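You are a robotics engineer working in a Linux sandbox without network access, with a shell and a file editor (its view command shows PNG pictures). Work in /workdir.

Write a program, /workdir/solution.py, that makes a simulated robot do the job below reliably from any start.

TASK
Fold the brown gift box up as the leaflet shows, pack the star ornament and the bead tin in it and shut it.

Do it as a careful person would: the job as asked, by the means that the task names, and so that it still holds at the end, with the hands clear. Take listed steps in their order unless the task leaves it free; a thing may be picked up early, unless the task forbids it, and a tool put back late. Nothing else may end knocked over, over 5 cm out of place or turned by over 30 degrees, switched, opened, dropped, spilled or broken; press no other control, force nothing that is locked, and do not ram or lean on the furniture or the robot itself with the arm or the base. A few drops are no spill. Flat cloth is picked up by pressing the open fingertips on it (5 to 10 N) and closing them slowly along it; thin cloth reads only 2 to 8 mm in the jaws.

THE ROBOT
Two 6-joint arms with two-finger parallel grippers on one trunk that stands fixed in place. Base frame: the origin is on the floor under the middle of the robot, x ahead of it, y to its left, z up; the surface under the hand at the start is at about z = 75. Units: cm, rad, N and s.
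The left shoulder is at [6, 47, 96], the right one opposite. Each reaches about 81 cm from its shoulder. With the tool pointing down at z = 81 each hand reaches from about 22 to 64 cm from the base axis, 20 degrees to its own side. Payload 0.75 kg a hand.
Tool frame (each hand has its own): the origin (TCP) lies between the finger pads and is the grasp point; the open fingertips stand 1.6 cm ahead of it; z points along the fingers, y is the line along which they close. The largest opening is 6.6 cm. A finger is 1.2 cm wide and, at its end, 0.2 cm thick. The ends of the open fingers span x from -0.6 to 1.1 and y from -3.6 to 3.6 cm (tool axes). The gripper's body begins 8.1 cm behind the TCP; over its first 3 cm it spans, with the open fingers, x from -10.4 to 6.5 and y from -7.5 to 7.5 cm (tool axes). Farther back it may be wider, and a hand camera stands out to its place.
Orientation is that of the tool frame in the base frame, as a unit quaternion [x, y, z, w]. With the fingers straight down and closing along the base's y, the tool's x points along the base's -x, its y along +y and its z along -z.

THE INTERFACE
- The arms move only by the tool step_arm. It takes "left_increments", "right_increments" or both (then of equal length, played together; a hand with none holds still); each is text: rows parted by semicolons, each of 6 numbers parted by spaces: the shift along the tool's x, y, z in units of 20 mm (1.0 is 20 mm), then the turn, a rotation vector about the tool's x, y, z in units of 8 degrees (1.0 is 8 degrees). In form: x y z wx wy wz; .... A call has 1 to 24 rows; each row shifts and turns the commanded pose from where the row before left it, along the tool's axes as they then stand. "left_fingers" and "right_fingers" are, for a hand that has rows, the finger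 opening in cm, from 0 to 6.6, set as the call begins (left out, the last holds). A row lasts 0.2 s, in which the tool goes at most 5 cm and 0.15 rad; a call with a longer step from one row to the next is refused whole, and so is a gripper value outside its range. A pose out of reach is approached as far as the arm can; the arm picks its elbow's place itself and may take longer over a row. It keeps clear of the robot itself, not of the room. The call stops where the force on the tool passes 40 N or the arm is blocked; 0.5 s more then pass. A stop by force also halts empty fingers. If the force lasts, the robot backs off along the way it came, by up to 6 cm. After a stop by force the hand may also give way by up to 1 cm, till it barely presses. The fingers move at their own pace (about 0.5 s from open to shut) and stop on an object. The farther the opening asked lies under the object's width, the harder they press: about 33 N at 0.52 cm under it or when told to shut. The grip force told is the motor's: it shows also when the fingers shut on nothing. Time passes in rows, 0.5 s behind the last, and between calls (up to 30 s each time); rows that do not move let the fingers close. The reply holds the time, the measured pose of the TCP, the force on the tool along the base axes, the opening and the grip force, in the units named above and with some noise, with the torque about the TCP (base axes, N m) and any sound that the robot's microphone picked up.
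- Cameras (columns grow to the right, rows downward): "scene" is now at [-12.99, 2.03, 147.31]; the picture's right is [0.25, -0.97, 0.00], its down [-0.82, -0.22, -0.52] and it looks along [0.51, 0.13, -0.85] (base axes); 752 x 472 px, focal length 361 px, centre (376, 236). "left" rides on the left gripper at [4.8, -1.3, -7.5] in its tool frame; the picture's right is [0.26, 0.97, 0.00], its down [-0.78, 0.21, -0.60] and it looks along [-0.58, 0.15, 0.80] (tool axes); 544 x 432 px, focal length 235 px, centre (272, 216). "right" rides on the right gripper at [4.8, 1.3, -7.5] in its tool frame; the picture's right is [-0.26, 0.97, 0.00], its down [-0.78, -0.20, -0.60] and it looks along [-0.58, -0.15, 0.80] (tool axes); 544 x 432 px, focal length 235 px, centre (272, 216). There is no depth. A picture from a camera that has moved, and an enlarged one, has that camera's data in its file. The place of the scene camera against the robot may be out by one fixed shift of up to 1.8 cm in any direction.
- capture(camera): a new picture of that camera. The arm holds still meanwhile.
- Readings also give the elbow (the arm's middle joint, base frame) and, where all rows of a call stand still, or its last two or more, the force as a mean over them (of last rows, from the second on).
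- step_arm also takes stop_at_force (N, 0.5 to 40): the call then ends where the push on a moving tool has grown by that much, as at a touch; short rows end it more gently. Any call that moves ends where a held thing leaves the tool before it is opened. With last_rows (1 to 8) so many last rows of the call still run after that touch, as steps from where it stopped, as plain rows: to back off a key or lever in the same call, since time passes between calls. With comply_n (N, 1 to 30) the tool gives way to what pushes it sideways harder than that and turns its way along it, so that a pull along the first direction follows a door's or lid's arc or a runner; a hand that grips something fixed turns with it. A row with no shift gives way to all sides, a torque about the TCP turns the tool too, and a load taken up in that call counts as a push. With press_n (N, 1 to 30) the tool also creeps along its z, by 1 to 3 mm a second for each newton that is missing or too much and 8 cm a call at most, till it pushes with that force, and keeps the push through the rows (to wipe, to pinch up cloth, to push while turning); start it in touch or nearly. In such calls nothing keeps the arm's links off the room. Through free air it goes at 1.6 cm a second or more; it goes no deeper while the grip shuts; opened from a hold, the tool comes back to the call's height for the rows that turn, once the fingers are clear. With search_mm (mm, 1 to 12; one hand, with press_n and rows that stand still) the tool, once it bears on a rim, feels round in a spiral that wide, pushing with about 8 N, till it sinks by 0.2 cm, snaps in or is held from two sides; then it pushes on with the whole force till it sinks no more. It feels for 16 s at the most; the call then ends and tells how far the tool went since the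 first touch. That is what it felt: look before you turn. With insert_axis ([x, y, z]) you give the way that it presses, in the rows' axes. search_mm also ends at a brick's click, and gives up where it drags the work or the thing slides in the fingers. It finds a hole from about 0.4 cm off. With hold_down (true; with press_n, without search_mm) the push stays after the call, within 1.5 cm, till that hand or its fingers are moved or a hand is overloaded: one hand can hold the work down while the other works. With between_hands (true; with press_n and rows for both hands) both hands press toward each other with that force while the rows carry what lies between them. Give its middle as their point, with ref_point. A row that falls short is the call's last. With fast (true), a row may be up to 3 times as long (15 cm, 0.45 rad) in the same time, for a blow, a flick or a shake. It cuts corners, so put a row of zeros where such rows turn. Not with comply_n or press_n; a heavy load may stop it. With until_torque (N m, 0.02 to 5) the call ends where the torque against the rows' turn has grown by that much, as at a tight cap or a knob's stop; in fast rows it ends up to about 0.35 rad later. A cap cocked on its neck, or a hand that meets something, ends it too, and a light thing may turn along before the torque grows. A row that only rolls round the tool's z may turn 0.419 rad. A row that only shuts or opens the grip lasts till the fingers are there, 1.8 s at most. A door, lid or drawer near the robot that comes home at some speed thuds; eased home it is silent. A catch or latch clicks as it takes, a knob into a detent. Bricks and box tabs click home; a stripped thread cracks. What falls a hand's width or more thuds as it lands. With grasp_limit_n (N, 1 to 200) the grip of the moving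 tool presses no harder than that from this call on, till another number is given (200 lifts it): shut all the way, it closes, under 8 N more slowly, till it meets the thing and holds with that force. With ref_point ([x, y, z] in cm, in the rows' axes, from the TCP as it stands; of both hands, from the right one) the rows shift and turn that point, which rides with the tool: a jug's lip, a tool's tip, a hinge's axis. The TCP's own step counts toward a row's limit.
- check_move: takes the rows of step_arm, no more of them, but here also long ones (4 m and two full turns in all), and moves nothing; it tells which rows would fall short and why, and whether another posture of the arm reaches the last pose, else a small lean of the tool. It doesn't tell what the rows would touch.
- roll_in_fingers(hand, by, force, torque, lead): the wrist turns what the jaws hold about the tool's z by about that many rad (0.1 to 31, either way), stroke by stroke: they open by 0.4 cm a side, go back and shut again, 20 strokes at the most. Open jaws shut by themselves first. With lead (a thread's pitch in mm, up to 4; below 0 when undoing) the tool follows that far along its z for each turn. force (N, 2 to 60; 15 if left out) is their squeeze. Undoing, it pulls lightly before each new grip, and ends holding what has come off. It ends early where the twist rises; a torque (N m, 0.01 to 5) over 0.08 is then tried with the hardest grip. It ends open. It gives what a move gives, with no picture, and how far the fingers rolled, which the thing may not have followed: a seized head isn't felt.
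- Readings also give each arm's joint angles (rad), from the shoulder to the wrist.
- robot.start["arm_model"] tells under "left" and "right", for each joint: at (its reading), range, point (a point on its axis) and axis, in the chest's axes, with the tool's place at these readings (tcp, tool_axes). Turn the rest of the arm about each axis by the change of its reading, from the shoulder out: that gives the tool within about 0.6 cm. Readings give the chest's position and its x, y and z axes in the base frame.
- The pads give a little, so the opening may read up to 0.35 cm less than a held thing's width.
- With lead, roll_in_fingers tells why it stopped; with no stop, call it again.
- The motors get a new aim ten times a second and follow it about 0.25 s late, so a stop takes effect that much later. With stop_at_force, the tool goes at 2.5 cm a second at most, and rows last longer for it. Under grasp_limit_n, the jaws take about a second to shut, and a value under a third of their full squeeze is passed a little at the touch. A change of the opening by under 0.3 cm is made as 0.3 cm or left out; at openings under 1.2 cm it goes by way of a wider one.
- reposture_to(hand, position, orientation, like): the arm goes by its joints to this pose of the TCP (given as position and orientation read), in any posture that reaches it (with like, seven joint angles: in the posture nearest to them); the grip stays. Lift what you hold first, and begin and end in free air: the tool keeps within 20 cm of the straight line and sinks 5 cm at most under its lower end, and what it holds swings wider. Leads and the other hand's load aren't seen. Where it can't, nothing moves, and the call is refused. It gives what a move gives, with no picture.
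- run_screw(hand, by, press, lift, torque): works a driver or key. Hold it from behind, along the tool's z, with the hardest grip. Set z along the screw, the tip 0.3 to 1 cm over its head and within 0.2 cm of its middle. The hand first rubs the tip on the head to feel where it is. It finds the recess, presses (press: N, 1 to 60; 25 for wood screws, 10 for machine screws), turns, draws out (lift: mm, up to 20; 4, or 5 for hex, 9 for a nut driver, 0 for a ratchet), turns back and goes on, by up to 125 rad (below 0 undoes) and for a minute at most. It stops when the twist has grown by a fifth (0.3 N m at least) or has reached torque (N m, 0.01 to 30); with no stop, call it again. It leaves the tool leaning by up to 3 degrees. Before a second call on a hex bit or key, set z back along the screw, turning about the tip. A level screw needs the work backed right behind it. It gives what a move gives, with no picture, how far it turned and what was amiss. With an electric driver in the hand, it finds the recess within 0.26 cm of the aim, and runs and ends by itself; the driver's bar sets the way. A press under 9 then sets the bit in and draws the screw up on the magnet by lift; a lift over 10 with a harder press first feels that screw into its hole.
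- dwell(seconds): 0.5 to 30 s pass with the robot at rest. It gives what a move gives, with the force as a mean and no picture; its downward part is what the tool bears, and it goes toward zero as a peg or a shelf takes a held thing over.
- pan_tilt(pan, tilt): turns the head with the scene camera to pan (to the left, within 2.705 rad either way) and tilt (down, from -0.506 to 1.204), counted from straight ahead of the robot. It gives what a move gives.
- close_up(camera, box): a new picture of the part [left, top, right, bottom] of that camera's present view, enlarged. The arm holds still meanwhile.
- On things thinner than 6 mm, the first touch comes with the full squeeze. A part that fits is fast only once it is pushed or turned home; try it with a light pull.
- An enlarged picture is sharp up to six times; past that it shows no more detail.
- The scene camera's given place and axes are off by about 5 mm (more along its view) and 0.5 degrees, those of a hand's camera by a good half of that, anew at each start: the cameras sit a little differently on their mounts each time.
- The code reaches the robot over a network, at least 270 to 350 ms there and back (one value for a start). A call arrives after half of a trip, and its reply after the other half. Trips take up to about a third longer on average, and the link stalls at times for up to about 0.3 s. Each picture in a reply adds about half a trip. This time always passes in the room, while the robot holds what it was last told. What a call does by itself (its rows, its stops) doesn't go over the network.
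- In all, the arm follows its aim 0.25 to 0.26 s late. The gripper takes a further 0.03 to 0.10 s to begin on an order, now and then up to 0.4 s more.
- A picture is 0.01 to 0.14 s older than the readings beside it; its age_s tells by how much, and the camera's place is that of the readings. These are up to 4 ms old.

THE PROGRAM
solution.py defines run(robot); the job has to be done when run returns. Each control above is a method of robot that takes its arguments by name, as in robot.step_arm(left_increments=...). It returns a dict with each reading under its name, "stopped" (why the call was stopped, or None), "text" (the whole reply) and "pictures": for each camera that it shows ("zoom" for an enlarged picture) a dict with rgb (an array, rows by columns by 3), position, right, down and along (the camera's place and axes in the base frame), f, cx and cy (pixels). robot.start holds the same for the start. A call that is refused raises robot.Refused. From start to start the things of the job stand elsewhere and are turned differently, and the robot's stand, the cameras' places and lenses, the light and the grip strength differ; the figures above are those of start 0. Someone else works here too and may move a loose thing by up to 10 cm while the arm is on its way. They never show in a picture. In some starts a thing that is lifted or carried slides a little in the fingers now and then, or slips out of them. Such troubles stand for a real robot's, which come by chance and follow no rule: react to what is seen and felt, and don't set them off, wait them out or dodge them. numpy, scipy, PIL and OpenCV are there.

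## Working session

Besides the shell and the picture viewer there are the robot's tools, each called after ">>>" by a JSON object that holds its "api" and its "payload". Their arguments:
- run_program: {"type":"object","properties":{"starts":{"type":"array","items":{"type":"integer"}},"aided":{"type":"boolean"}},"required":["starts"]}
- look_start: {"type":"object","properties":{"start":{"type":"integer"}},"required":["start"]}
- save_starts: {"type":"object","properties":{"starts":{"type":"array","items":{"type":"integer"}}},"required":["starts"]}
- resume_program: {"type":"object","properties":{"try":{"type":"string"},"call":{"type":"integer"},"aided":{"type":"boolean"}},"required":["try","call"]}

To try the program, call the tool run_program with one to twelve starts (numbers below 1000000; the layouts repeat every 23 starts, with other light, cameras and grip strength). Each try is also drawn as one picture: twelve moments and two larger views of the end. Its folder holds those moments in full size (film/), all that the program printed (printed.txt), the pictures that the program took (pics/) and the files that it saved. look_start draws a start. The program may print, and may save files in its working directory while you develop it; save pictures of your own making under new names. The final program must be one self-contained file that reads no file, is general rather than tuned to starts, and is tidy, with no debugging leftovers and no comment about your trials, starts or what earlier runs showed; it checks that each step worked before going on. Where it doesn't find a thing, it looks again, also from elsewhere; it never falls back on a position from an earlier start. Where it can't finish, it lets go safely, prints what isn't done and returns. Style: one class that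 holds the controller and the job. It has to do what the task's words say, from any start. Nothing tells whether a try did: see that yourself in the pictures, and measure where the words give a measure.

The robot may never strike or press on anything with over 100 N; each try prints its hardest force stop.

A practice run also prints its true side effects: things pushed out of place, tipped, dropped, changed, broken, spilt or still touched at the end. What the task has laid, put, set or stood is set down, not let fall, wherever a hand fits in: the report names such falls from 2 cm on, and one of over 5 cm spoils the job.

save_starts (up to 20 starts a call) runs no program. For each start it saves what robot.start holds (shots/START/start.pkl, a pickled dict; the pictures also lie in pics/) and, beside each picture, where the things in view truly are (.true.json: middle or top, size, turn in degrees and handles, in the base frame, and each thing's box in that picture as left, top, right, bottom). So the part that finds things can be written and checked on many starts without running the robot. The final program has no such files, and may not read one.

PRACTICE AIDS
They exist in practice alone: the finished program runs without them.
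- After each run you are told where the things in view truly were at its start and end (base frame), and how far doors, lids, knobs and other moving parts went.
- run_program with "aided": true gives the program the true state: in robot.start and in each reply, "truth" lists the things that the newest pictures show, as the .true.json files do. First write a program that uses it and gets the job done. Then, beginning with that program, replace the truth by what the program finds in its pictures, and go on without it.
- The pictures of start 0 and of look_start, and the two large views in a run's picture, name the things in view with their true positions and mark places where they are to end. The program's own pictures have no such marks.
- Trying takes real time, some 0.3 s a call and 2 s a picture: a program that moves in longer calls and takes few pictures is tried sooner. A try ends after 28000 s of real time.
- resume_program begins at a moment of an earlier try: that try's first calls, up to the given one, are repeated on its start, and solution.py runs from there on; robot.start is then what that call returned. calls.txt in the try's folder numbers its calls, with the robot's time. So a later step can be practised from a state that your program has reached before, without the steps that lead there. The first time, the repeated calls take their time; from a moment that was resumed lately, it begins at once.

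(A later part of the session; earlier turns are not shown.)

```bash
cd /workdir; cat src/c_control.py; cat src/e_planner.py
```

```text
# ---------------------------------------------------------------------------- the program

# The estimate holds the box's place, its creases, and the errors of each camera and of the arm that bears it.
PLACE, ANGLES = slice(0, 3), slice(3, 17)
ERRORS = {'left': slice(17, 29), 'right': slice(29, 41), 'scene': slice(41, 47)}
ARM_DOUBT = (.35, .35, .3, .008, .008, .008, .012, .01, .01, .04, .03, .03)
ARM_DRIFT = (.05,) * 3 + (.001,) * 9
SCENE_DOUBT = (1.2,) * 3 + (.01,) * 3
LEAST_MATCH, LENIENCY = .25, 4.5
MOVE_COST = 2


class GiftBoxJob:
    """The controller of both arms, the eyes, the planner and the steps of the job.

    A step that goes wrong raises RuntimeError; the hands then let go, the box is looked at and the step is tried anew.
    """

    def __init__(self, robot):
        self.robot, self.reply = robot, robot.start
        self.state = np.zeros(47)
        self.spread = np.diag(np.r_[5, 5, 10, [.3] * 14, ARM_DOUBT, ARM_DOUBT, SCENE_DOUBT] ** 2)
        self.unsure = {}
        self.arms = {hand: Record(command=self.reading(hand), aim=self.joints(hand), trend=np.zeros(6), bias=np.zeros(6),
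                                  load=np.zeros(3), flip=0., gripping=False, holding=False, mount=None)
                     for hand in HANDS}
        self.engaged, self.clicks, self.grips_left = [], 0, 0
        self.head = self.mat = self.places = None
        self.bounds, self.clutter, self.obstacles = [], [], []
        self.things, self.set_down = {}, set()
        self.stages, self.chosen = job_stages(), None

    # ------------------------------------------------------------------------ the estimate

    def box(self):
        return lying(self.state[PLACE], MAT_HEIGHT)

    def shape(self):
        return dict(zip(NAMES[1:], self.state[ANGLES]))

    def angle(self, *names):
        return sum(self.shape()[name] for name in names)

    def doubt(self, index, deviation):
        index = np.arange(len(self.state))[index]
        self.spread[index, index] += np.square(deviation)

    def expect(self, angles):
        """Note where creases should come to rest; the next look checks them over their whole range."""
        for name, angle in angles.items():
            self.unsure.setdefault(name, self.angle(name))
            self.state[ANGLES][NAMES.index(name) - 1] = angle

    # ------------------------------------------------------------------------ the arms

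    def reading(self, hand):
        pose = shift(*self.reply[f'{hand}_position'])
        pose[:3, :3] = Rotation.from_quat(self.reply[f'{hand}_orientation']).as_matrix()
        return pose

    def joints(self, hand):
        return backward(hand, self.reading(hand))[0]

    def opening(self, hand):
        return self.reply[f'{hand}_opening']

    def tool(self, hand, joints):
        """Where the tool truly is at these joint readings."""
        error = self.state[ERRORS[hand]]
        return shift(*error[:3]) @ forward(hand, joints + error[6:])[-1]

    def solve(self, hand, tool):
        error = self.state[ERRORS[hand]]
        joints, slack = backward(hand, shift(*-error[:3]) @ tool)
        return joints - error[6:], slack

    def attainable(self, hand, tool):
        joints, slack = self.solve(hand, tool)
        return slack > .25 and joint_margin(joints) > .01

    def tool_for(self, hand, tip):
        return self.box() @ tip @ rz(self.arms[hand].flip) @ TIP_TO_TOOL

    def tip(self, hand, measured=False):
        """The tip frame that a hand aims at, or has got to."""
        tool = self.tool(hand, self.joints(hand) if measured else self.arms[hand].aim)
        return inverse(self.box()) @ tool @ inverse(rz(self.arms[hand].flip) @ TIP_TO_TOOL)

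    def interpolate(self, hand, steps, pace, swing):
        """Joint angles and forces, row by row, for steps that are tip frames or pairs of one and a force."""
        arm = self.arms[hand]
        rows, pose, load = [(arm.aim, arm.load)], self.tool(hand, arm.aim), arm.load
        for step in steps:
            tip, force = step if isinstance(step, tuple) else (step, np.zeros(3))
            goal, force = self.tool_for(hand, tip), self.box()[:3, :3] @ force
            count = max(np.linalg.norm(goal[:3, 3] - pose[:3, 3]) / pace, np.linalg.norm(force - load) / 6,
                        np.degrees(np.linalg.norm(rotation_between(pose, goal))) / swing, 1)
            for part in np.linspace(0, 1, int(np.ceil(count - .05)) + 1)[1:]:
                between = blend(pose, goal, part)
                joints = self.solve(hand, between)[0]
                if not self.attainable(hand, between) or np.abs(joints - rows[-1][0]).max() > 1:
                    raise RuntimeError(f'the {hand} arm cannot reach that far')
                rows.append((joints, load + part * (force - load)))
            pose, load = goal, force
        return rows[1:]

    def compensate(self, hand, joints, force):
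        """The pose to command so that the soft, sticking joints reach their aim and bear the force."""
        arm = self.arms[hand]
        change = joints - arm.aim
        arm.aim, arm.load, arm.trend = joints, force, np.clip(arm.trend + change / .002, -1, 1)
        points, axes = joint_axes(hand, joints)
        place = forward(hand, joints)[-1][:3, 3]
        give = np.cross(axes, place - points) @ force / JOINT_STIFFNESS
        friction = np.array([4, .25 * np.hypot(*(place - SHOULDER[hand])[:2]), 7.5, 3, 2, 6]) * 1e-3
        held = np.clip(np.abs(give) / friction, 0, 1) * (np.abs(change) < .002)
        return forward(hand, joints - arm.bias + give + friction * arm.trend * (1 - held))[-1]

    def call(self, control, **arguments):
        try:
            reply = getattr(self.robot, control)(**arguments)
        except self.robot.Refused as refusal:
            raise RuntimeError(f'{control} was refused: {refusal}') from None
        self.reply = {**self.reply, **reply}
        self.clicks += reply['text'].count('click')
        return reply

    def pause(self, seconds):
        self.call('dwell', seconds=seconds)

    def forget_command(self, hand):
        arm = self.arms[hand]
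        arm.command, arm.aim, arm.trend, arm.load = self.reading(hand), self.joints(hand), np.zeros(6), np.zeros(3)

    def send(self, commands, jaws, **options):
        """Play the commanded poses of one or both hands together; card that is only pushed may slide off the fingers."""
        last, rows = {hand: self.arms[hand].command for hand in commands}, []
        for index in range(max(map(len, commands.values()))):
            goals = {hand: poses[min(index, len(poses) - 1)] for hand, poses in commands.items()}
            count = 1 + int(max(max(np.linalg.norm((goals[hand] - last[hand])[:3, 3]) / 4.9,
                                    np.linalg.norm(rotation_between(last[hand], goals[hand])) / .147) for hand in goals))
            rows += [{hand: blend(last[hand], goals[hand], (k + 1) / count) for hand in goals} for k in range(count)]
            last = goals
        options.update({f'{hand}_fingers': float(np.clip(width, 0, WIDE)) for hand, width in jaws.items() if width is not None})
        for first in range(0, len(rows), 24):
            for hand in commands:
                poses = [row[hand] for row in rows[first:first + 24]]
                options[f'{hand}_increments'] = increments([self.arms[hand].command] + poses)
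                self.arms[hand].command = poses[-1]
            reply = self.call('step_arm', **options)
            slip = re.search(r'row (\d+) \((\w+) hand\): the held thing left', reply['stopped'] or '')
            if slip and not self.arms[slip[2]].holding:
                rest = {hand: [self.arms[hand].command] for hand in HANDS}
                rest.update({hand: [row[hand] for row in rows[first + int(slip[1]) - 1:]] for hand in commands})
                for hand in HANDS:
                    self.arms[hand].command = self.reading(hand)
                return self.send(rest, jaws)
            halted = [hand for hand in HANDS if reply['stopped'] or f'{hand} hand out of reach' in reply['text']]
            for hand in halted:
                self.forget_command(hand)
            if halted:
                raise RuntimeError(reply['stopped'] or 'a move fell short')

    def play(self, rows, jaws, free=False, **options):
        before = {hand: self.arms[hand].aim for hand in rows}
        self.send({hand: [self.compensate(hand, *row) for row in rows[hand]] for hand in rows}, jaws, **options)
        for hand in rows if free else ():
            arm = self.arms[hand]
            miss = np.clip(self.joints(hand) - arm.aim, -.02, .02) * (np.abs(arm.aim - before[hand]) > .01)
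            arm.bias = np.clip(arm.bias + .4 * miss, -.04, .04)

    def go(self, hand, *steps, jaws=None, pace=3., swing=6.5, wait=0, **options):
        """Move one hand; `free` tells that it ends in free air, where its steady miss can be learnt."""
        rows = self.interpolate(hand, steps, pace, swing)
        self.play({hand: rows + rows[-1:] * wait}, {hand: jaws}, **options)

    def go_together(self, paths, pace=3., swing=6.5):
        self.play({hand: self.interpolate(hand, steps, pace, swing) for hand, steps in paths.items()}, {})

    def settle(self, hand, *steps, jaws=None):
        """Move through free air and take out what miss is left."""
        arm = self.arms[hand]
        self.go(hand, *steps, jaws=jaws, free=True)
        self.engaged += [hand] * (hand not in self.engaged)
        for _ in range(3):
            if np.linalg.norm((self.tip(hand, True) - self.tip(hand))[:3, 3]) < .15:
                break
            miss, bias = self.joints(hand) - arm.aim, arm.bias
            arm.trend = np.where(np.abs(miss) > .002, -np.sign(miss), arm.trend)
            arm.bias = bias + .8 * miss
            self.go(hand, steps[-1])
            arm.bias = bias + .3 * miss

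    def grip(self, hand, jaws, rows=3, force=200):
        self.send({hand: [self.arms[hand].command] * rows}, {hand: jaws}, grasp_limit_n=force)

    def seize(self, hand, least=.1, most=.6, force=200):
        """Shut the jaws and make sure that what they hold is as thick as it should be."""
        self.arms[hand].gripping = True
        self.grip(hand, 0, 3 if force > 30 else 8, force)
        if not least < self.opening(hand) < most:
            raise RuntimeError(f'the {hand} jaws hold {self.opening(hand):.1f} cm')
        self.arms[hand].holding = True

    def elbow_room(self, hand, tools, opening):
        """How much nearer to the other arm a hand in these poses might come."""
        other = HANDS[1 - HANDS.index(hand)]
        centres, radii = arm_balls(hand, tools, opening)
        others, other_radii = arm_balls(other, self.tool(other, self.arms[other].aim), self.opening(other))
        gaps = cdist(centres.reshape(-1, 3), others).reshape(centres.shape[:-1] + (-1,)) - other_radii - radii[:, None]
        return gaps.min((-1, -2)) - ARM_GUARD

    def withdraw(self, hand, distance=4.5):
        """Let go and back out along the fingers, as far as there is room."""
        arm = self.arms[hand]
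        if hand not in self.engaged:
            return
        tip, jaws = self.tip(hand), max(2.5, self.opening(hand) + 1.6) if arm.gripping else None
        exits = [pose for pose in [back_off(tip, distance * part) for part in (1, .75, .5)] + [above(tip, 2)]
                 if self.attainable(hand, self.tool_for(hand, pose))]
        arm.gripping = arm.holding = False
        self.engaged.remove(hand)
        if exits:
            tools = self.tool_for(hand, np.array(exits))
            room = np.minimum(self.elbow_room(hand, tools, jaws or 0), clearance(*arm_balls(hand, tools, jaws or 0), self.bounds))
            self.go(hand, *[tip] * (2 if jaws else 1), exits[np.minimum(room, .5).argmax()], jaws=jaws, free=True)
        else:
            self.grip(hand, jaws)

    def travel(self, hand, goal, jaws=None):
        """Take the tool to a pose by the shortest of some joint-space routes that keeps clear of everything."""
        self.withdraw(hand)
        if not self.attainable(hand, goal):
            raise RuntimeError(f'the {hand} arm cannot reach that far')
        arm = self.arms[hand]

        def escapes(pose):
            home = unit(SHOULDER[hand][:2] - pose[:2, 3])
            poses = [shift(*home * back, up) @ pose for up, back in ((0, 0), (3, 0), (3, 4), (7, 2), (8, 9), (14, 6), (20, 14))]
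            return [self.solve(hand, pose)[0] for pose in poses if self.attainable(hand, pose)]

        end = self.solve(hand, goal)[0]
        starts, ends = escapes(self.tool(hand, arm.aim)) or [arm.aim], escapes(goal)
        routes = np.array([(arm.aim, a, middle, b, end) for a in starts for b in ends
                           for middle in ((a + b) / 2, self.solve(hand, PARKED[hand])[0])])
        samples = np.concatenate([np.linspace(routes[:, k], routes[:, k + 1], count, axis=1)[:, 1:]
                                  for k, count in enumerate((4, 9, 9, 4))], 1)
        tools, opening = self.tool(hand, samples), max(self.opening(hand), jaws or 0)
        between = self.elbow_room(hand, tools, opening)
        solids = [TABLE] + self.obstacles + panel_blocks(self.shape(), self.box())
        solids += panel_blocks({**self.shape(), **self.unsure}, self.box(), np.array(NAMES)[~carried_by(self.unsure)])
        gap = np.minimum(between, clearance(*arm_balls(hand, tools, opening), solids))
        length = np.linalg.norm(np.diff(routes, axis=1), axis=-1).sum(-1)
        for best in np.argsort(length + .1 * (np.maximum(0, 3 - gap) ** 2).sum(-1) + 5 * np.maximum(0, 1 - gap.min(-1)))[:12]:
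            if between[best].min() > 2 or self.allowed(hand, samples[best, 2:]):
                break
        else:
            raise RuntimeError(f'the {hand} arm has the other in its way')
        rows = [joints for a, b in zip(routes[best], routes[best, 1:])
                for joints in np.linspace(a, b, int(np.ceil(np.linalg.norm((b - a) * (1.5, 1.5, 1.2, 1, 1, 1)) / .125 - .01)) + 1)[1:]]
        self.play({hand: [(joints, np.zeros(3)) for joints in rows or [end]]}, {hand: jaws}, free=True)

    def allowed(self, hand, path):
        """Whether the robot's own guard lets a hand pass through these joint angles."""
        arm = self.arms[hand]
        rows = increments([arm.command, *forward(hand, path - arm.bias)[-1]])
        try:
            return 'other arm' not in self.robot.check_move(**{f'{hand}_increments': rows})['text']
        except self.robot.Refused:
            return False

    def parked(self, hand):
        return np.linalg.norm((self.tool(hand, self.arms[hand].aim) - PARKED[hand])[:3, 3]) < 4

    def park(self, hand):
        if not self.parked(hand):
            self.travel(hand, PARKED[hand])

    # ------------------------------------------------------------------------ the planner

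    def strain(self, hand, places, task, obstacles=None):
        """What each way of doing a task costs a hand, with the box at each of the places."""
        balls, costs = hand_balls(task.opening), []
        for some in np.array_split(places, task.tools.size * len(places) // 500000 + 1):
            tools = lying(some, MAT_HEIGHT)[:, None, None] @ task.tools
            joints, slack = self.solve(hand, tools)
            cost = (task.costs + shortfall(joint_margin(joints).min(-1) - .03, .25) + shortfall(slack.min(-1) - task.slack, 2.5)
                    + .1 * np.abs(joints[..., 5]).max(-1) + BARRED * (np.abs(np.diff(joints, axis=-2)) > 3.3).any((-1, -2)))
            viable = cost < BARRED
            centres = apply(tools[viable], balls[:, :3])
            off_mat = ((centres[..., -2:, 0] < self.mat[0, 0] + 1) & (centres[..., -2:, 2] < MAT_HEIGHT + 1.3)).any((-1, -2))
            cost[viable] += shortfall(clearance(centres, balls[:, 3], obstacles or self.obstacles).min(-1) + .2, 1.5) + BARRED * off_mat
            costs.append(cost)
        return np.vstack(costs)

    def crowding(self, places, shape):
        """What it costs that the box comes near each of the other things, and that its base leaves the mat."""
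        rim = apply(lying(places, MAT_HEIGHT), rim_points(shape)[::2])
        return np.array([shortfall(clearance(rim, 0, [obstacle]) - .3, 1.2) for obstacle in self.obstacles]
                        + [shortfall(rim[..., PIECES.panel[::2] == 0, 0].min(-1) - self.mat[0, 0] + 3.5, 3.5)])

    def passage(self):
        """What it costs to slide the box to each of the places, coming nearer to things than it is already."""
        here = self.state[PLACE]
        costs = np.array([self.crowding(places, self.shape()) for places in np.linspace(here, self.places, 10)])
        return (costs.max(0) - costs[0]).sum(0) + np.linalg.norm((self.places - here) / (20, 20, 60), axis=1)

    def weigh(self, key, places):
        """The cost of a stage for each place of the box, leading hand and way, and the other hand's best ways."""
        first, *others = self.stages[key].tasks
        costs = np.stack([self.strain(hand, places, first) for hand in HANDS], 1)
        partners = np.zeros((len(others),) + costs.shape, np.int16)
        middle = lying(places.mean(0), MAT_HEIGHT)
        for lead, (hand, other) in enumerate((HANDS, HANDS[::-1])):
            for number, task in enumerate(others):
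                helping = self.strain(other, places, task)
                mine, theirs = (part.min(0) < part.min() + 6 for part in (costs[:, lead], helping))
                clash = shortfall(arm_gaps(arm_balls(hand, middle @ first.tools[mine, -number:], first.opening),
                                           arm_balls(other, middle @ task.tools[theirs], task.opening)) - ARM_GUARD, 3.5)
                costs[:, lead, ~mine] += BARRED
                for row, offers in enumerate(helping[:, theirs]):
                    costs[row, lead, mine] += (clash + offers).min(1)
                    partners[number, row, lead, mine] = np.flatnonzero(theirs)[(clash + offers).argmin(1)]
        return costs, partners

    def plan(self):
        """Work out, from the last stage backward, what each place of the box is worth for the rest of the job."""
        (near, right), (_, left) = self.mat
        places = grid(np.arange(near + 6, near + 23, 2), np.arange(max(right + 15, -28), min(left - 15, 28), 1.5),
                      180 * round(self.state[2] / 180) + np.arange(-37.5, 55, 7.5))
        crowding = [self.crowding(places, stage.shape).sum(0) for stage in self.stages.values()]
        self.places = places[np.min(crowding, 0) < BARRED]
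        later = np.zeros(len(self.places))
        for key, stage in reversed(self.stages.items()):
            self.tabulate(key)
            stage.later, worth = later, stage.table.min((1, 2)) * (not stage.spare) + later
            later = np.minimum(worth - worth.min(), MOVE_COST)

    def tabulate(self, key):
        stage = self.stages[key]
        crowding = self.crowding(self.places, stage.shape).sum(0)
        stage.table = np.full((len(self.places), 2, len(stage.tasks[0].costs)), 3. * BARRED)
        stage.table[crowding < BARRED] = self.weigh(key, self.places[crowding < BARRED])[0]
        stage.table += crowding[:, None, None]

    def disfavour(self, key, places):
        """Ways that are like one that has failed cost more, and so does its hand near the place where it failed."""
        stage = self.stages[key]
        costs, values = np.zeros((len(places),) + stage.table.shape[1:]), stage.tasks[0].values
        for place, (lead, option) in stage.failures:
            costs[:, lead] += np.exp(-(((places - place) / (4, 4, 12)) ** 2).sum(1))[:, None] + (values == values[option]).mean(1)
        return costs

    def choose(self, key, extra=0., held=None):
        """The hands and ways for a stage with the box where it is, and their cost."""
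        stage, here = self.stages[key], self.state[None, PLACE]
        costs, partners = self.weigh(key, here)
        costs = (costs + extra + self.disfavour(key, here))[0]
        lead, option = held.index if held else np.unravel_index(costs.argmin(), costs.shape)
        ways = [way_of(stage.tasks[0], lead, option)]
        ways += [way_of(task, 1 - lead, partner[0, lead, option]) for task, partner in zip(stage.tasks[1:], partners)]
        return ways, costs[lead, option]

    def begin(self, key, extra=0., task=None):
        """Move the box first if that pays, then share the stage's tasks out between the hands; `task` replaces the leading one."""
        stage = self.stages[key]
        if task:
            stage.tasks[0] = task
            self.tabulate(key)
        worth = (stage.table + extra + self.disfavour(key, self.places)).min((1, 2)) + stage.later
        for price in (MOVE_COST, 3 * MOVE_COST, BARRED, None):
            ways, cost = self.choose(key, extra)
            nearest = np.linalg.norm((self.places - self.state[PLACE]) / (1, 1, 4), axis=1).argmin()
            if price is None or not self.move_box(worth, cost + stage.later[nearest] - price):
                break
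        self.chosen = stage, (self.state[PLACE].copy(), ways[0].index)
        return ways

    def move_box(self, worth, bid):
        """Take the box by a standing wall to a better place, if there is one that is worth less than the bid."""
        walls = ['front'] if self.locked() else [name for name in ('right side', 'left side') if self.angle(name) > 62]
        if worth.min() >= bid or not walls:
            return False
        self.survey()
        total, offers = worth + self.passage(), []
        for name in walls:
            grips = holding_front() if name == 'front' else carrying(name, self.angle(name))
            for lead, hand in enumerate(HANDS):
                effort = np.maximum(self.strain(hand, self.places, grips), self.strain(hand, self.state[None, PLACE], grips))
                costs = (total[:, None] + effort / 3 + BARRED * (effort > BARRED)).min(0)
                offers.append((costs.min(), name, way_of(grips, lead, costs.argmin())))
        cost, name, way = min(offers, key=lambda offer: offer[0])
        if cost >= bid + 1:
            return False
        if name == 'front':
            self.hold_front(way)
        else:
            self.take(way, lambda: side_grip(name, way, self.angle(name)))
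        self.haul(way.hand, worth)
        self.review()
        return True

    def haul(self, hand, worth, lift=.3):
        """Slide the box, held by a wall, to the best of the places that this grip can take it to."""
        tip, here = self.tip(hand), self.state[PLACE].copy()
        tool = tip @ rz(self.arms[hand].flip) @ TIP_TO_TOOL
        grip = Record(tools=np.array([[tool, back_off(tool, 4)]]), costs=0, opening=1, slack=.5)
        effort = self.strain(hand, self.places, grip)[:, 0]
        swing = np.abs(self.solve(hand, lying(self.places, MAT_HEIGHT) @ tool)[0] - self.arms[hand].aim).max(1)
        there = self.places[np.argmin(worth + self.passage() + effort / 3 + BARRED * ((effort > BARRED) | (swing > 2.5)))]
        path = inverse(self.box()) @ lying(np.linspace(here, there, 4), MAT_HEIGHT) @ tip
        try:
            self.go(hand, *above(path, lift), path[-1], pace=1.5, swing=4)
        finally:
            moved = inverse(self.box()) @ self.tool(hand, self.arms[hand].aim) @ inverse(tool)
            self.state[PLACE] = np.r_[place_of(self.box() @ moved)[:2], here[2] + place_of(moved)[2]]
```

```bash
cd /workdir; cat src/d_vision.py
```

```text
    # ------------------------------------------------------------------------ the eyes

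    def camera_pose(self, view):
        error = self.state[ERRORS[view.camera]]
        askew = twist((0, 0, 0), error[3:6])
        if view.camera == 'scene':
            return shift(*error[:3]) @ view.pose @ askew
        mount = self.arms[view.camera].mount
        return self.tool(view.camera, view.joints) @ inverse(TIP_TO_TOOL) @ askew @ TIP_TO_TOOL @ mount

    def pixels(self, view, points):
        return project(view, inverse(self.camera_pose(view)), points)

    def snap(self, camera, around=None):
        """Take a picture; that of the scene camera is enlarged around the given points, else around the box."""
        if camera == 'scene':
            rims = np.vstack([rim_points(self.shape()), rim_points({**self.shape(), **self.unsure})])
            seen = self.pixels(self.head, apply(self.box(), rims) if around is None else around)
            low, high = seen.min(0) - 14, seen.max(0) + 14
            corners = np.r_[np.maximum(low, 0), np.minimum(high, self.head.size)]
            picture = self.call('close_up', camera=camera, box=[int(value) for value in corners])['pictures']['zoom']
        else:
            picture = self.call('capture', camera=camera)['pictures'][camera]
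        view = develop(camera, picture)
        if camera != 'scene':
            view.joints = self.joints(camera)
            if self.arms[camera].mount is None:
                self.arms[camera].mount = camera_mount(view)
        return view

    def evidence(self, view):
        """+1 for card on the mat, -1 for bare mat, 0 for what tells nothing."""
        if self.mat is None:
            return view.card - view.green
        camera, (width, height) = self.camera_pose(view), view.size
        rays = np.c_[(grid(range(0, height, 4), range(0, width, 4))[:, ::-1] + 1.5 - view.centre) / view.focus,
                     np.ones(-(-width // 4) * -(-height // 4))] @ camera[:3, :3].T
        ground = camera[:3, 3] + rays * ((camera[2, 3] - MAT_HEIGHT) / np.maximum(-rays[:, 2], 1e-3))[:, None]
        free = ((ground[:, :2] > self.mat[0] + 1) & (ground[:, :2] < self.mat[1] - 1)).all(1)
        free &= clearance(ground[:, None], 1., self.clutter) > 0
        free = cv2.resize(free.reshape(-1, -(-width // 4)).astype(np.float32), (width, height))
        return view.card * free - view.green

    def search(self, view, image, points, weights, place, height, spans, steps):
        """The place (x, y, yaw) near a guess where weighted points collect the most from an image, and that sum."""
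        camera = inverse(self.camera_pose(view))
        scale = view.focus / max(5., np.linalg.norm(apply(camera, [(*place[:2], height)])))
        for step in steps:
            soft = np.pad(cv2.GaussianBlur(image, (0, 0), max(.5, .4 * step[0] * scale)), 1)
            offsets = grid(*(np.arange(-round(span / size), round(span / size) + 1) * size
                             for span, size in zip(spans, (step[0], *step))))
            scores = []
            for part in np.array_split(offsets, len(offsets) // 2000 + 1):
                seen = project(view, camera @ lying(place + part, height), points)
                column, row = np.moveaxis(np.clip(np.rint(seen), -1, view.size).astype(int) + 1, -1, 0)
                scores.append(soft[row, column] @ weights)
            scores = np.concatenate(scores)
            best = np.argmax(scores - .002 * np.linalg.norm(offsets / (1, 1, 5), axis=1) / step[0] ** .5)
            place, spans = place + offsets[best], (step[0], step[0], min(spans[2], step[1]))
        return place, scores[best]

    def sight_box(self, view, spans):
        """Find the box roughly by its silhouette and pull the estimate toward it; tells how well it matched."""
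        shape, camera = self.shape(), self.camera_pose(view)
        eye, bare = (inverse(self.box()) @ camera)[:3, 3], ~carried_by(self.unsure)[PIECES.panel]
        for state in (shape, {**shape, **self.unsure}):
            bare &= np.isinf(first_hit(panel_frames(state), eye, rim_points(shape, -.5), -1))
        points = np.vstack([rim_points(shape, inset)[bare] for inset in (.5, -.5)])
        steps = [step for step in ((1.6, 6), (.6, 2), (.25, .8)) if step[0] < spans[0] / 2]
        place, score = self.search(view, self.evidence(view), points, np.repeat((1, -1), bare.sum()) / len(points),
                                   self.state[PLACE].copy(), MAT_HEIGHT, spans, steps)
        if view.camera == 'scene':
            self.state[PLACE] = place
            return score
        rays, prior = apply(inverse(camera) @ lying(place, MAT_HEIGHT), points), (self.state.copy(), inverse(self.spread))
        inside = (np.abs(project(view, np.eye(4), rays) / view.size - .5) < .5).all(1)
        for _ in range(3):
            camera, model = self.camera_pose(view), apply(self.box(), points[inside])
            ways = [unit(np.cross(rays[inside] @ camera[:3, :3].T, camera[:3, axis])) for axis in (0, 1)]
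            self.update([(self.sensitivity(view, model, across, 0), ((camera[:3, 3] - model) * across).sum(1), np.ones(len(model)))
                         for across in ways], *prior)
        return score

    def sensitivity(self, view, points, across, panels):
        """How far points of the box seem to move along `across` for each number of the estimate."""
        def about(pivots, axes):
            return np.einsum('ni,nki->nk', across, np.cross(axes, points[:, None] - pivots))

        frames, camera = self.box() @ panel_frames(self.shape()), self.camera_pose(view)
        rates = np.zeros((len(points), len(self.state)))
        rates[:, PLACE] = np.c_[across[:, :2], np.radians(about(frames[0, :3, 3], [(0, 0, 1)]))]
        rates[:, ANGLES] = np.radians(about(frames[1:, :3, 3], frames[1:, :3, 0])) * CARRIES[panels, 1:]
        if view.camera == 'scene':
            rates[:, ERRORS['scene']] = -np.c_[across, about(camera[:3, 3], camera[:3, :3].T)]
        else:
            error = self.state[ERRORS[view.camera]]
            tips = self.tool(view.camera, view.joints) @ inverse(TIP_TO_TOOL)
            pivots, axes = joint_axes(view.camera, view.joints + error[6:])
            rates[:, ERRORS[view.camera]] = -np.c_[across, about(tips[:3, 3], tips[:3, :3].T), about(pivots + error[:3], axes)]
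        return rates

    def update(self, rows, prior, information):
        """One Gauss-Newton step on rows of (sensitivity, offset, weight); gives the new information matrix."""
        rates, offsets, weights = (np.concatenate(part) for part in zip(*rows))
        total = information + rates.T @ (rates * weights[:, None])
        self.state += np.linalg.solve(total, rates.T @ (weights * offsets) + information @ (prior - self.state))
        return total

    def edges(self, view, shape, panels, reach):
        """Look for the visible outline pieces of some panels within about `reach` of where they should be."""
        camera, frames = self.camera_pose(view), self.box() @ panel_frames(shape)
        eye, chosen = camera[:3, 3], np.flatnonzero(panels[PIECES.panel])
        frame = frames[PIECES.panel[chosen]]
        along, outward, points = (np.einsum('nij,nj->ni', frame[:, :3, :3], part[chosen])
                                  for part in (PIECES.along, PIECES.outward, PIECES.centre))
        points = points + frame[:, :3, 3]
        across = unit(np.cross(along, points - eye))
        across *= np.sign((across * outward).sum(1))[:, None]
        slant = (frame[:, :3, 2] * across).sum(1)
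        points = points + frame[:, :3, 2] * np.sign(slant)[:, None] * CARD / 2
        cut_face = CARD * np.abs(slant) * (((eye - points) * outward).sum(1) > 0)
        depth = first_hit(frames, eye, points + .06 * across, PIECES.panel[chosen])
        distance, bare = (points - eye) @ camera[:3, 2], np.isinf(depth)
        inside = (np.abs(project(view, inverse(camera), points) / view.size - .5) < .485).all(1)
        keep = inside & (distance > 3) & (depth > -.25) & (bare | ~PIECES.crease[chosen])
        chosen, points, along, across, cut_face, distance, bare = (
            part[keep] for part in (chosen, points, along, across, cut_face, distance, bare))
        step = np.maximum(.06, distance / view.focus)[:, None]
        count = int(np.clip(2.2 * reach / .06, 3, 30)) + 7
        offsets = np.arange(-count, count + 1) * step
        lines = points[:, None] + along[:, None] * (PIECES.size[chosen, None] * np.linspace(-.4, .4, 6))[..., None]
        seen = project(view, inverse(camera), lines[:, None] + (offsets[..., None] * across[:, None])[:, :, None])
        score = edge_scores(view, seen, bare, np.rint(cut_face[:, None] / step).astype(int))
        peak = (score[:, 1:-1] >= score[:, :-2]) & (score[:, 1:-1] > score[:, 2:])
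        gated = score[:, 1:-1] * peak * np.exp(-.5 * (offsets[:, 1:-1] / np.maximum(reach, 1.2 * step)) ** 2)
        rows, best = np.arange(len(score)), gated.argmax(1) + 1
        before, at, after = (score[rows, best + k] for k in (-1, 0, 1))
        offset = offsets[rows, best] + step[:, 0] * np.clip(.5 * (before - after) / np.minimum(before - 2 * at + after, -1e-6), -.5, .5)
        return Record(panel=PIECES.panel[chosen], size=PIECES.size[chosen], points=points, across=across, offset=offset,
                      strength=np.minimum(gated.max(1, initial=0), 1), pixel=distance / view.focus,
                      open=sample(view.open, seen[:, count]).mean(1) > .9)

    def agreement(self, view, shape, panels, par=.3):
        """By how much a picture shows the outline just where it should be, over a share of its length that counts as par."""
        found = self.edges(view, shape, panels, .12)
        return (found.size * found.open * (found.strength - par)).sum()

    def fit(self, views, panels, reaches, nudge=0.):
        """Refine the whole estimate on the edges of some panels; gives the new information matrix."""
        prior, information = self.state.copy(), inverse(self.spread)
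        self.state += nudge
        for reach in reaches:
            rows = []
            for view in views:
                found = self.edges(view, self.shape(), panels, reach)
                weight = found.size * (found.strength > .2) * found.strength / (.15 ** 2 + (1.5 * found.pixel) ** 2)
                weight /= 1 + (found.offset / (reach / 2.5 + found.pixel / 2)) ** 2
                rows.append((self.sensitivity(view, found.points, found.across, found.panel), found.offset, weight))
            total = self.update(rows, prior, information)
        return total

    def coverage(self, view, shape, evidence):
        """The evidence for card inside the box's outline, in square cm."""
        corners = np.vstack([apply(self.box() @ panel_frames(shape) @ shift(z=z), np.pad(OUTLINES, ((0, 0), (0, 0), (0, 1))))
                             for z in (-CARD / 2, CARD / 2)])
        camera = inverse(self.camera_pose(view))
        mask = np.zeros(evidence.shape, np.uint8)
        for outline in apply(camera, corners):
            outline = clip_near(outline)
            if len(outline):
                cv2.fillPoly(mask, [np.rint(8 * project(view, np.eye(4), outline)).astype(np.int32)], 1, shift=3)
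        distance = np.linalg.norm(apply(camera, self.box()[None, :3, 3]))
        return cv2.sumElems(evidence * mask)[0] * (distance / view.focus) ** 2

    def scan(self, views):
        """Try the unsure creases at all their angles, from how they should be and from how they were; keep the best."""
        names, expected = [name for name in NAMES if name in self.unsure], self.shape()
        evidence = [self.evidence(view) for view in views]

        def support(creases, shape):
            seen = sum(self.agreement(view, shape, carried_by(creases)) + .5 * self.coverage(view, shape, image)
                       for view, image in zip(views, evidence))
            return seen - sum(min(abs(shape[name] - expected[name]), 20) for name in names) / 10

        def improve(shape):
            for name in [name for name in names if name != 'top'] * min(len(names), 2):
                trials = [{**shape, name: angle} for angle in np.r_[np.arange(-12, 97, 2.5), shape[name] + np.arange(-5, 6)]]
                child = {'back': 'lid', 'lid': 'flap', 'front': 'inner'}.get(name)
                if child in names:
                    trials += [{**trial, child: shape[child] + shape[name] - trial[name]} for trial in trials[::2]]
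                shape = max(trials, key=partial(support, [name]))
            return shape

        starts = [expected, {**expected, **self.unsure}][:len(names)]
        self.state[ANGLES] = list(max(map(improve, starts), key=partial(support, names)).values())

    def register(self, views):
        """Fit all panels. In a new posture an arm may err by more than the search for edges reaches, so try other starts too."""
        state, spread = self.state, self.spread

        def outcome(view=None, aside=None):
            self.state, self.spread, nudge = state.copy(), spread.copy(), np.zeros(len(state))
            if view:
                self.doubt(ERRORS[view.camera], np.multiply(ARM_DOUBT, .7))
                nudge[ERRORS[view.camera]][:3] = self.camera_pose(view)[:3, :2] @ aside
            information = self.fit(views, EVERY_PANEL, (.5, .35, .25, .18, .14, .14), nudge)
            score = sum(self.agreement(each, self.shape(), EVERY_PANEL) for each in views) - 6 * bool(view)
            return Record(score=score, state=self.state, spread=inverse(information))

        best = outcome()
        for view in views:
            for distance, par in ((.9, .7), (1.8, .6)) if view.camera in HANDS else ():
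                self.state = best.state
                if self.agreement(view, self.shape(), EVERY_PANEL, par) < 0:
                    others = [outcome(view, aside) for aside in grid(*[(-distance, 0, distance)] * 2)]
                    best = max(best, *others, key=lambda result: result.score)
        self.state, self.spread = best.state, best.spread

    def refit(self, views, searching=False):
        """Bring the estimate up to date from pictures taken while the box lay still; a search settles the unsure creases."""
        self.doubt(PLACE, (.25, .25, 1) if self.engaged else (1, 1, 3))
        self.doubt(ANGLES, [12. if name in self.unsure and name != 'top' else 1.5 for name in NAMES[1:]])
        for name in ('top', 'inner') if self.locked() else ():
            index = ANGLES.start + NAMES.index(name) - 1
            self.spread[index] = self.spread[:, index] = 0
            self.state[index], self.spread[index, index] = 90, .1
        for view in views:
            self.doubt(ERRORS[view.camera], 0 if view.camera == 'scene' else ARM_DRIFT)
        if searching and self.unsure:
            self.fit(views, ~carried_by(self.unsure), (1.2, .8, .5, .3, .2))
            self.scan(views)
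            self.unsure = {}
        self.register(views)

    def locate(self):
        """Look for the box all over the mat, turning the head till it is seen."""
        for pan, tilt in ((-.15, .95), (-.45, .9), (.2, .9), (0, .7)):
            self.call('pan_tilt', pan=pan, tilt=tilt)
            self.state[PLACE] = 0
            if self.survey():
                self.state[PLACE] = (*self.mat.mean(0), 0)
                if self.sight_box(self.head, (*np.ptp(self.mat, axis=0) / 2 - 5, 180)) > LEAST_MATCH:
                    return
        raise RuntimeError('the box is not to be seen')

    def look_down(self):
        """A picture from the head in which the box has been sighted, and whether the box lay where it was thought to."""
        stayed = True
        for _ in range(3):
            before, view = self.state[PLACE].copy(), self.snap('scene')
            if self.sight_box(view, (13, 13, 30)) < LEAST_MATCH:
                self.clear_away()
                self.locate()
            elif np.abs((self.state[PLACE] - before) / (1.5, 1.5, 5)).max() < 1:
                break
            stayed = False
        return view, stayed

    def survey(self):
        """Find the mat and what else lies on it; whatever is beyond its sides counts as occupied."""
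        self.head = view = develop('scene', self.call('capture', camera='scene')['pictures']['scene'])
        xs, ys = np.arange(18, 90, .5), np.arange(-75, 55, .5)
        seen = self.pixels(view, grid(xs, ys, [MAT_HEIGHT])).reshape(len(xs), len(ys), 2)
        green = cv2.morphologyEx((sample(view.green, seen) > .5).astype(np.uint8), cv2.MORPH_CLOSE, np.ones((3, 3)))
        _, labels, stats, _ = cv2.connectedComponentsWithStats(green)
        rows, columns = np.nonzero(green.astype(bool) & (stats[labels, cv2.CC_STAT_AREA] > 200))
        if not len(rows):
            return False
        self.mat = np.percentile(np.c_[xs[rows], ys[columns]], (.3, 99.7), axis=0)
        (near, right), (far, left) = self.mat
        self.clutter = []
        if self.state[PLACE].any():
            ground = grid(xs, ys, [MAT_HEIGHT])
            rays = unit(ground - self.camera_pose(view)[:3, 3])
            box = clearance((ground[:, None] - rays[:, None] * np.arange(0, 26, 1.5)[:, None]), 1.1,
                            panel_blocks(self.shape(), self.box())) < 0
            other = ((ground[:, :2] > self.mat[0] + .7) & (ground[:, :2] < (min(far, 62), left - .7))).all(1) & ~box
            other = other.reshape(green.shape) & ~green.astype(bool)
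            other = cv2.morphologyEx(other.astype(np.uint8), cv2.MORPH_OPEN, np.ones((5, 5)))
            for contour in cv2.findContours(other, cv2.RETR_EXTERNAL, cv2.CHAIN_APPROX_SIMPLE)[0]:
                centre, size, yaw = cv2.minAreaRect(np.c_[xs[contour[:, 0, 1]], ys[contour[:, 0, 0]]].astype(np.float32))
                half = np.array(size) / 2 + .3
                self.clutter.append(block((*-half, -1), (*half, 2.4), shift(*centre, MAT_HEIGHT) @ rz(yaw)))
        self.bounds = [block((-99, -199, 0), (19, 199, 84.5)), block((far - 1, -199, 0), (199, 199, 140)),
                       block((30, -199, 0), (199, right - 2, 85)), block((0, left + 1, 0), (199, 199, 81))]
        self.obstacles = self.bounds + [(frame, low - .5, high + .5) for frame, low, high in self.clutter]
        return True

    def find_thing(self, name, view, guess, spans):
        """Where the star or the tin is seen, with the height that it stands at, or None."""
        thing = THINGS[name]

        def match(look):
            place, height, reach = np.array(guess, float), MAT_HEIGHT + BOARD_HEIGHT, (*spans, thing.twist)
            for steps in ([(.7, 12), (.2, 4)], [(.2, 3), (.07, 1)]):
                place, score = self.search(view, getattr(view, thing.colour), *look, place, height, reach, steps)
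                height, reach = self.floor(place), (.8, .8, min(thing.twist, 6))
            return Record(place=place, height=height, score=score)

        found = max(map(match, thing.looks), key=lambda found: found.score)
        return found if found.score > .45 else None

    def floor(self, place):
        """The height of what lies under a place: the base of the box, the board or the mat."""
        point = np.array([(*place[:2], MAT_HEIGHT)])
        if np.abs(apply(inverse(self.box()), point)[0, :2]).max() < 7.6:
            return MAT_HEIGHT + CARD
        boards = [part for part in self.clutter if part[2][:2].max() > 6.5]
        return MAT_HEIGHT + BOARD_HEIGHT * (clearance(point, 0, boards) < 0)
```

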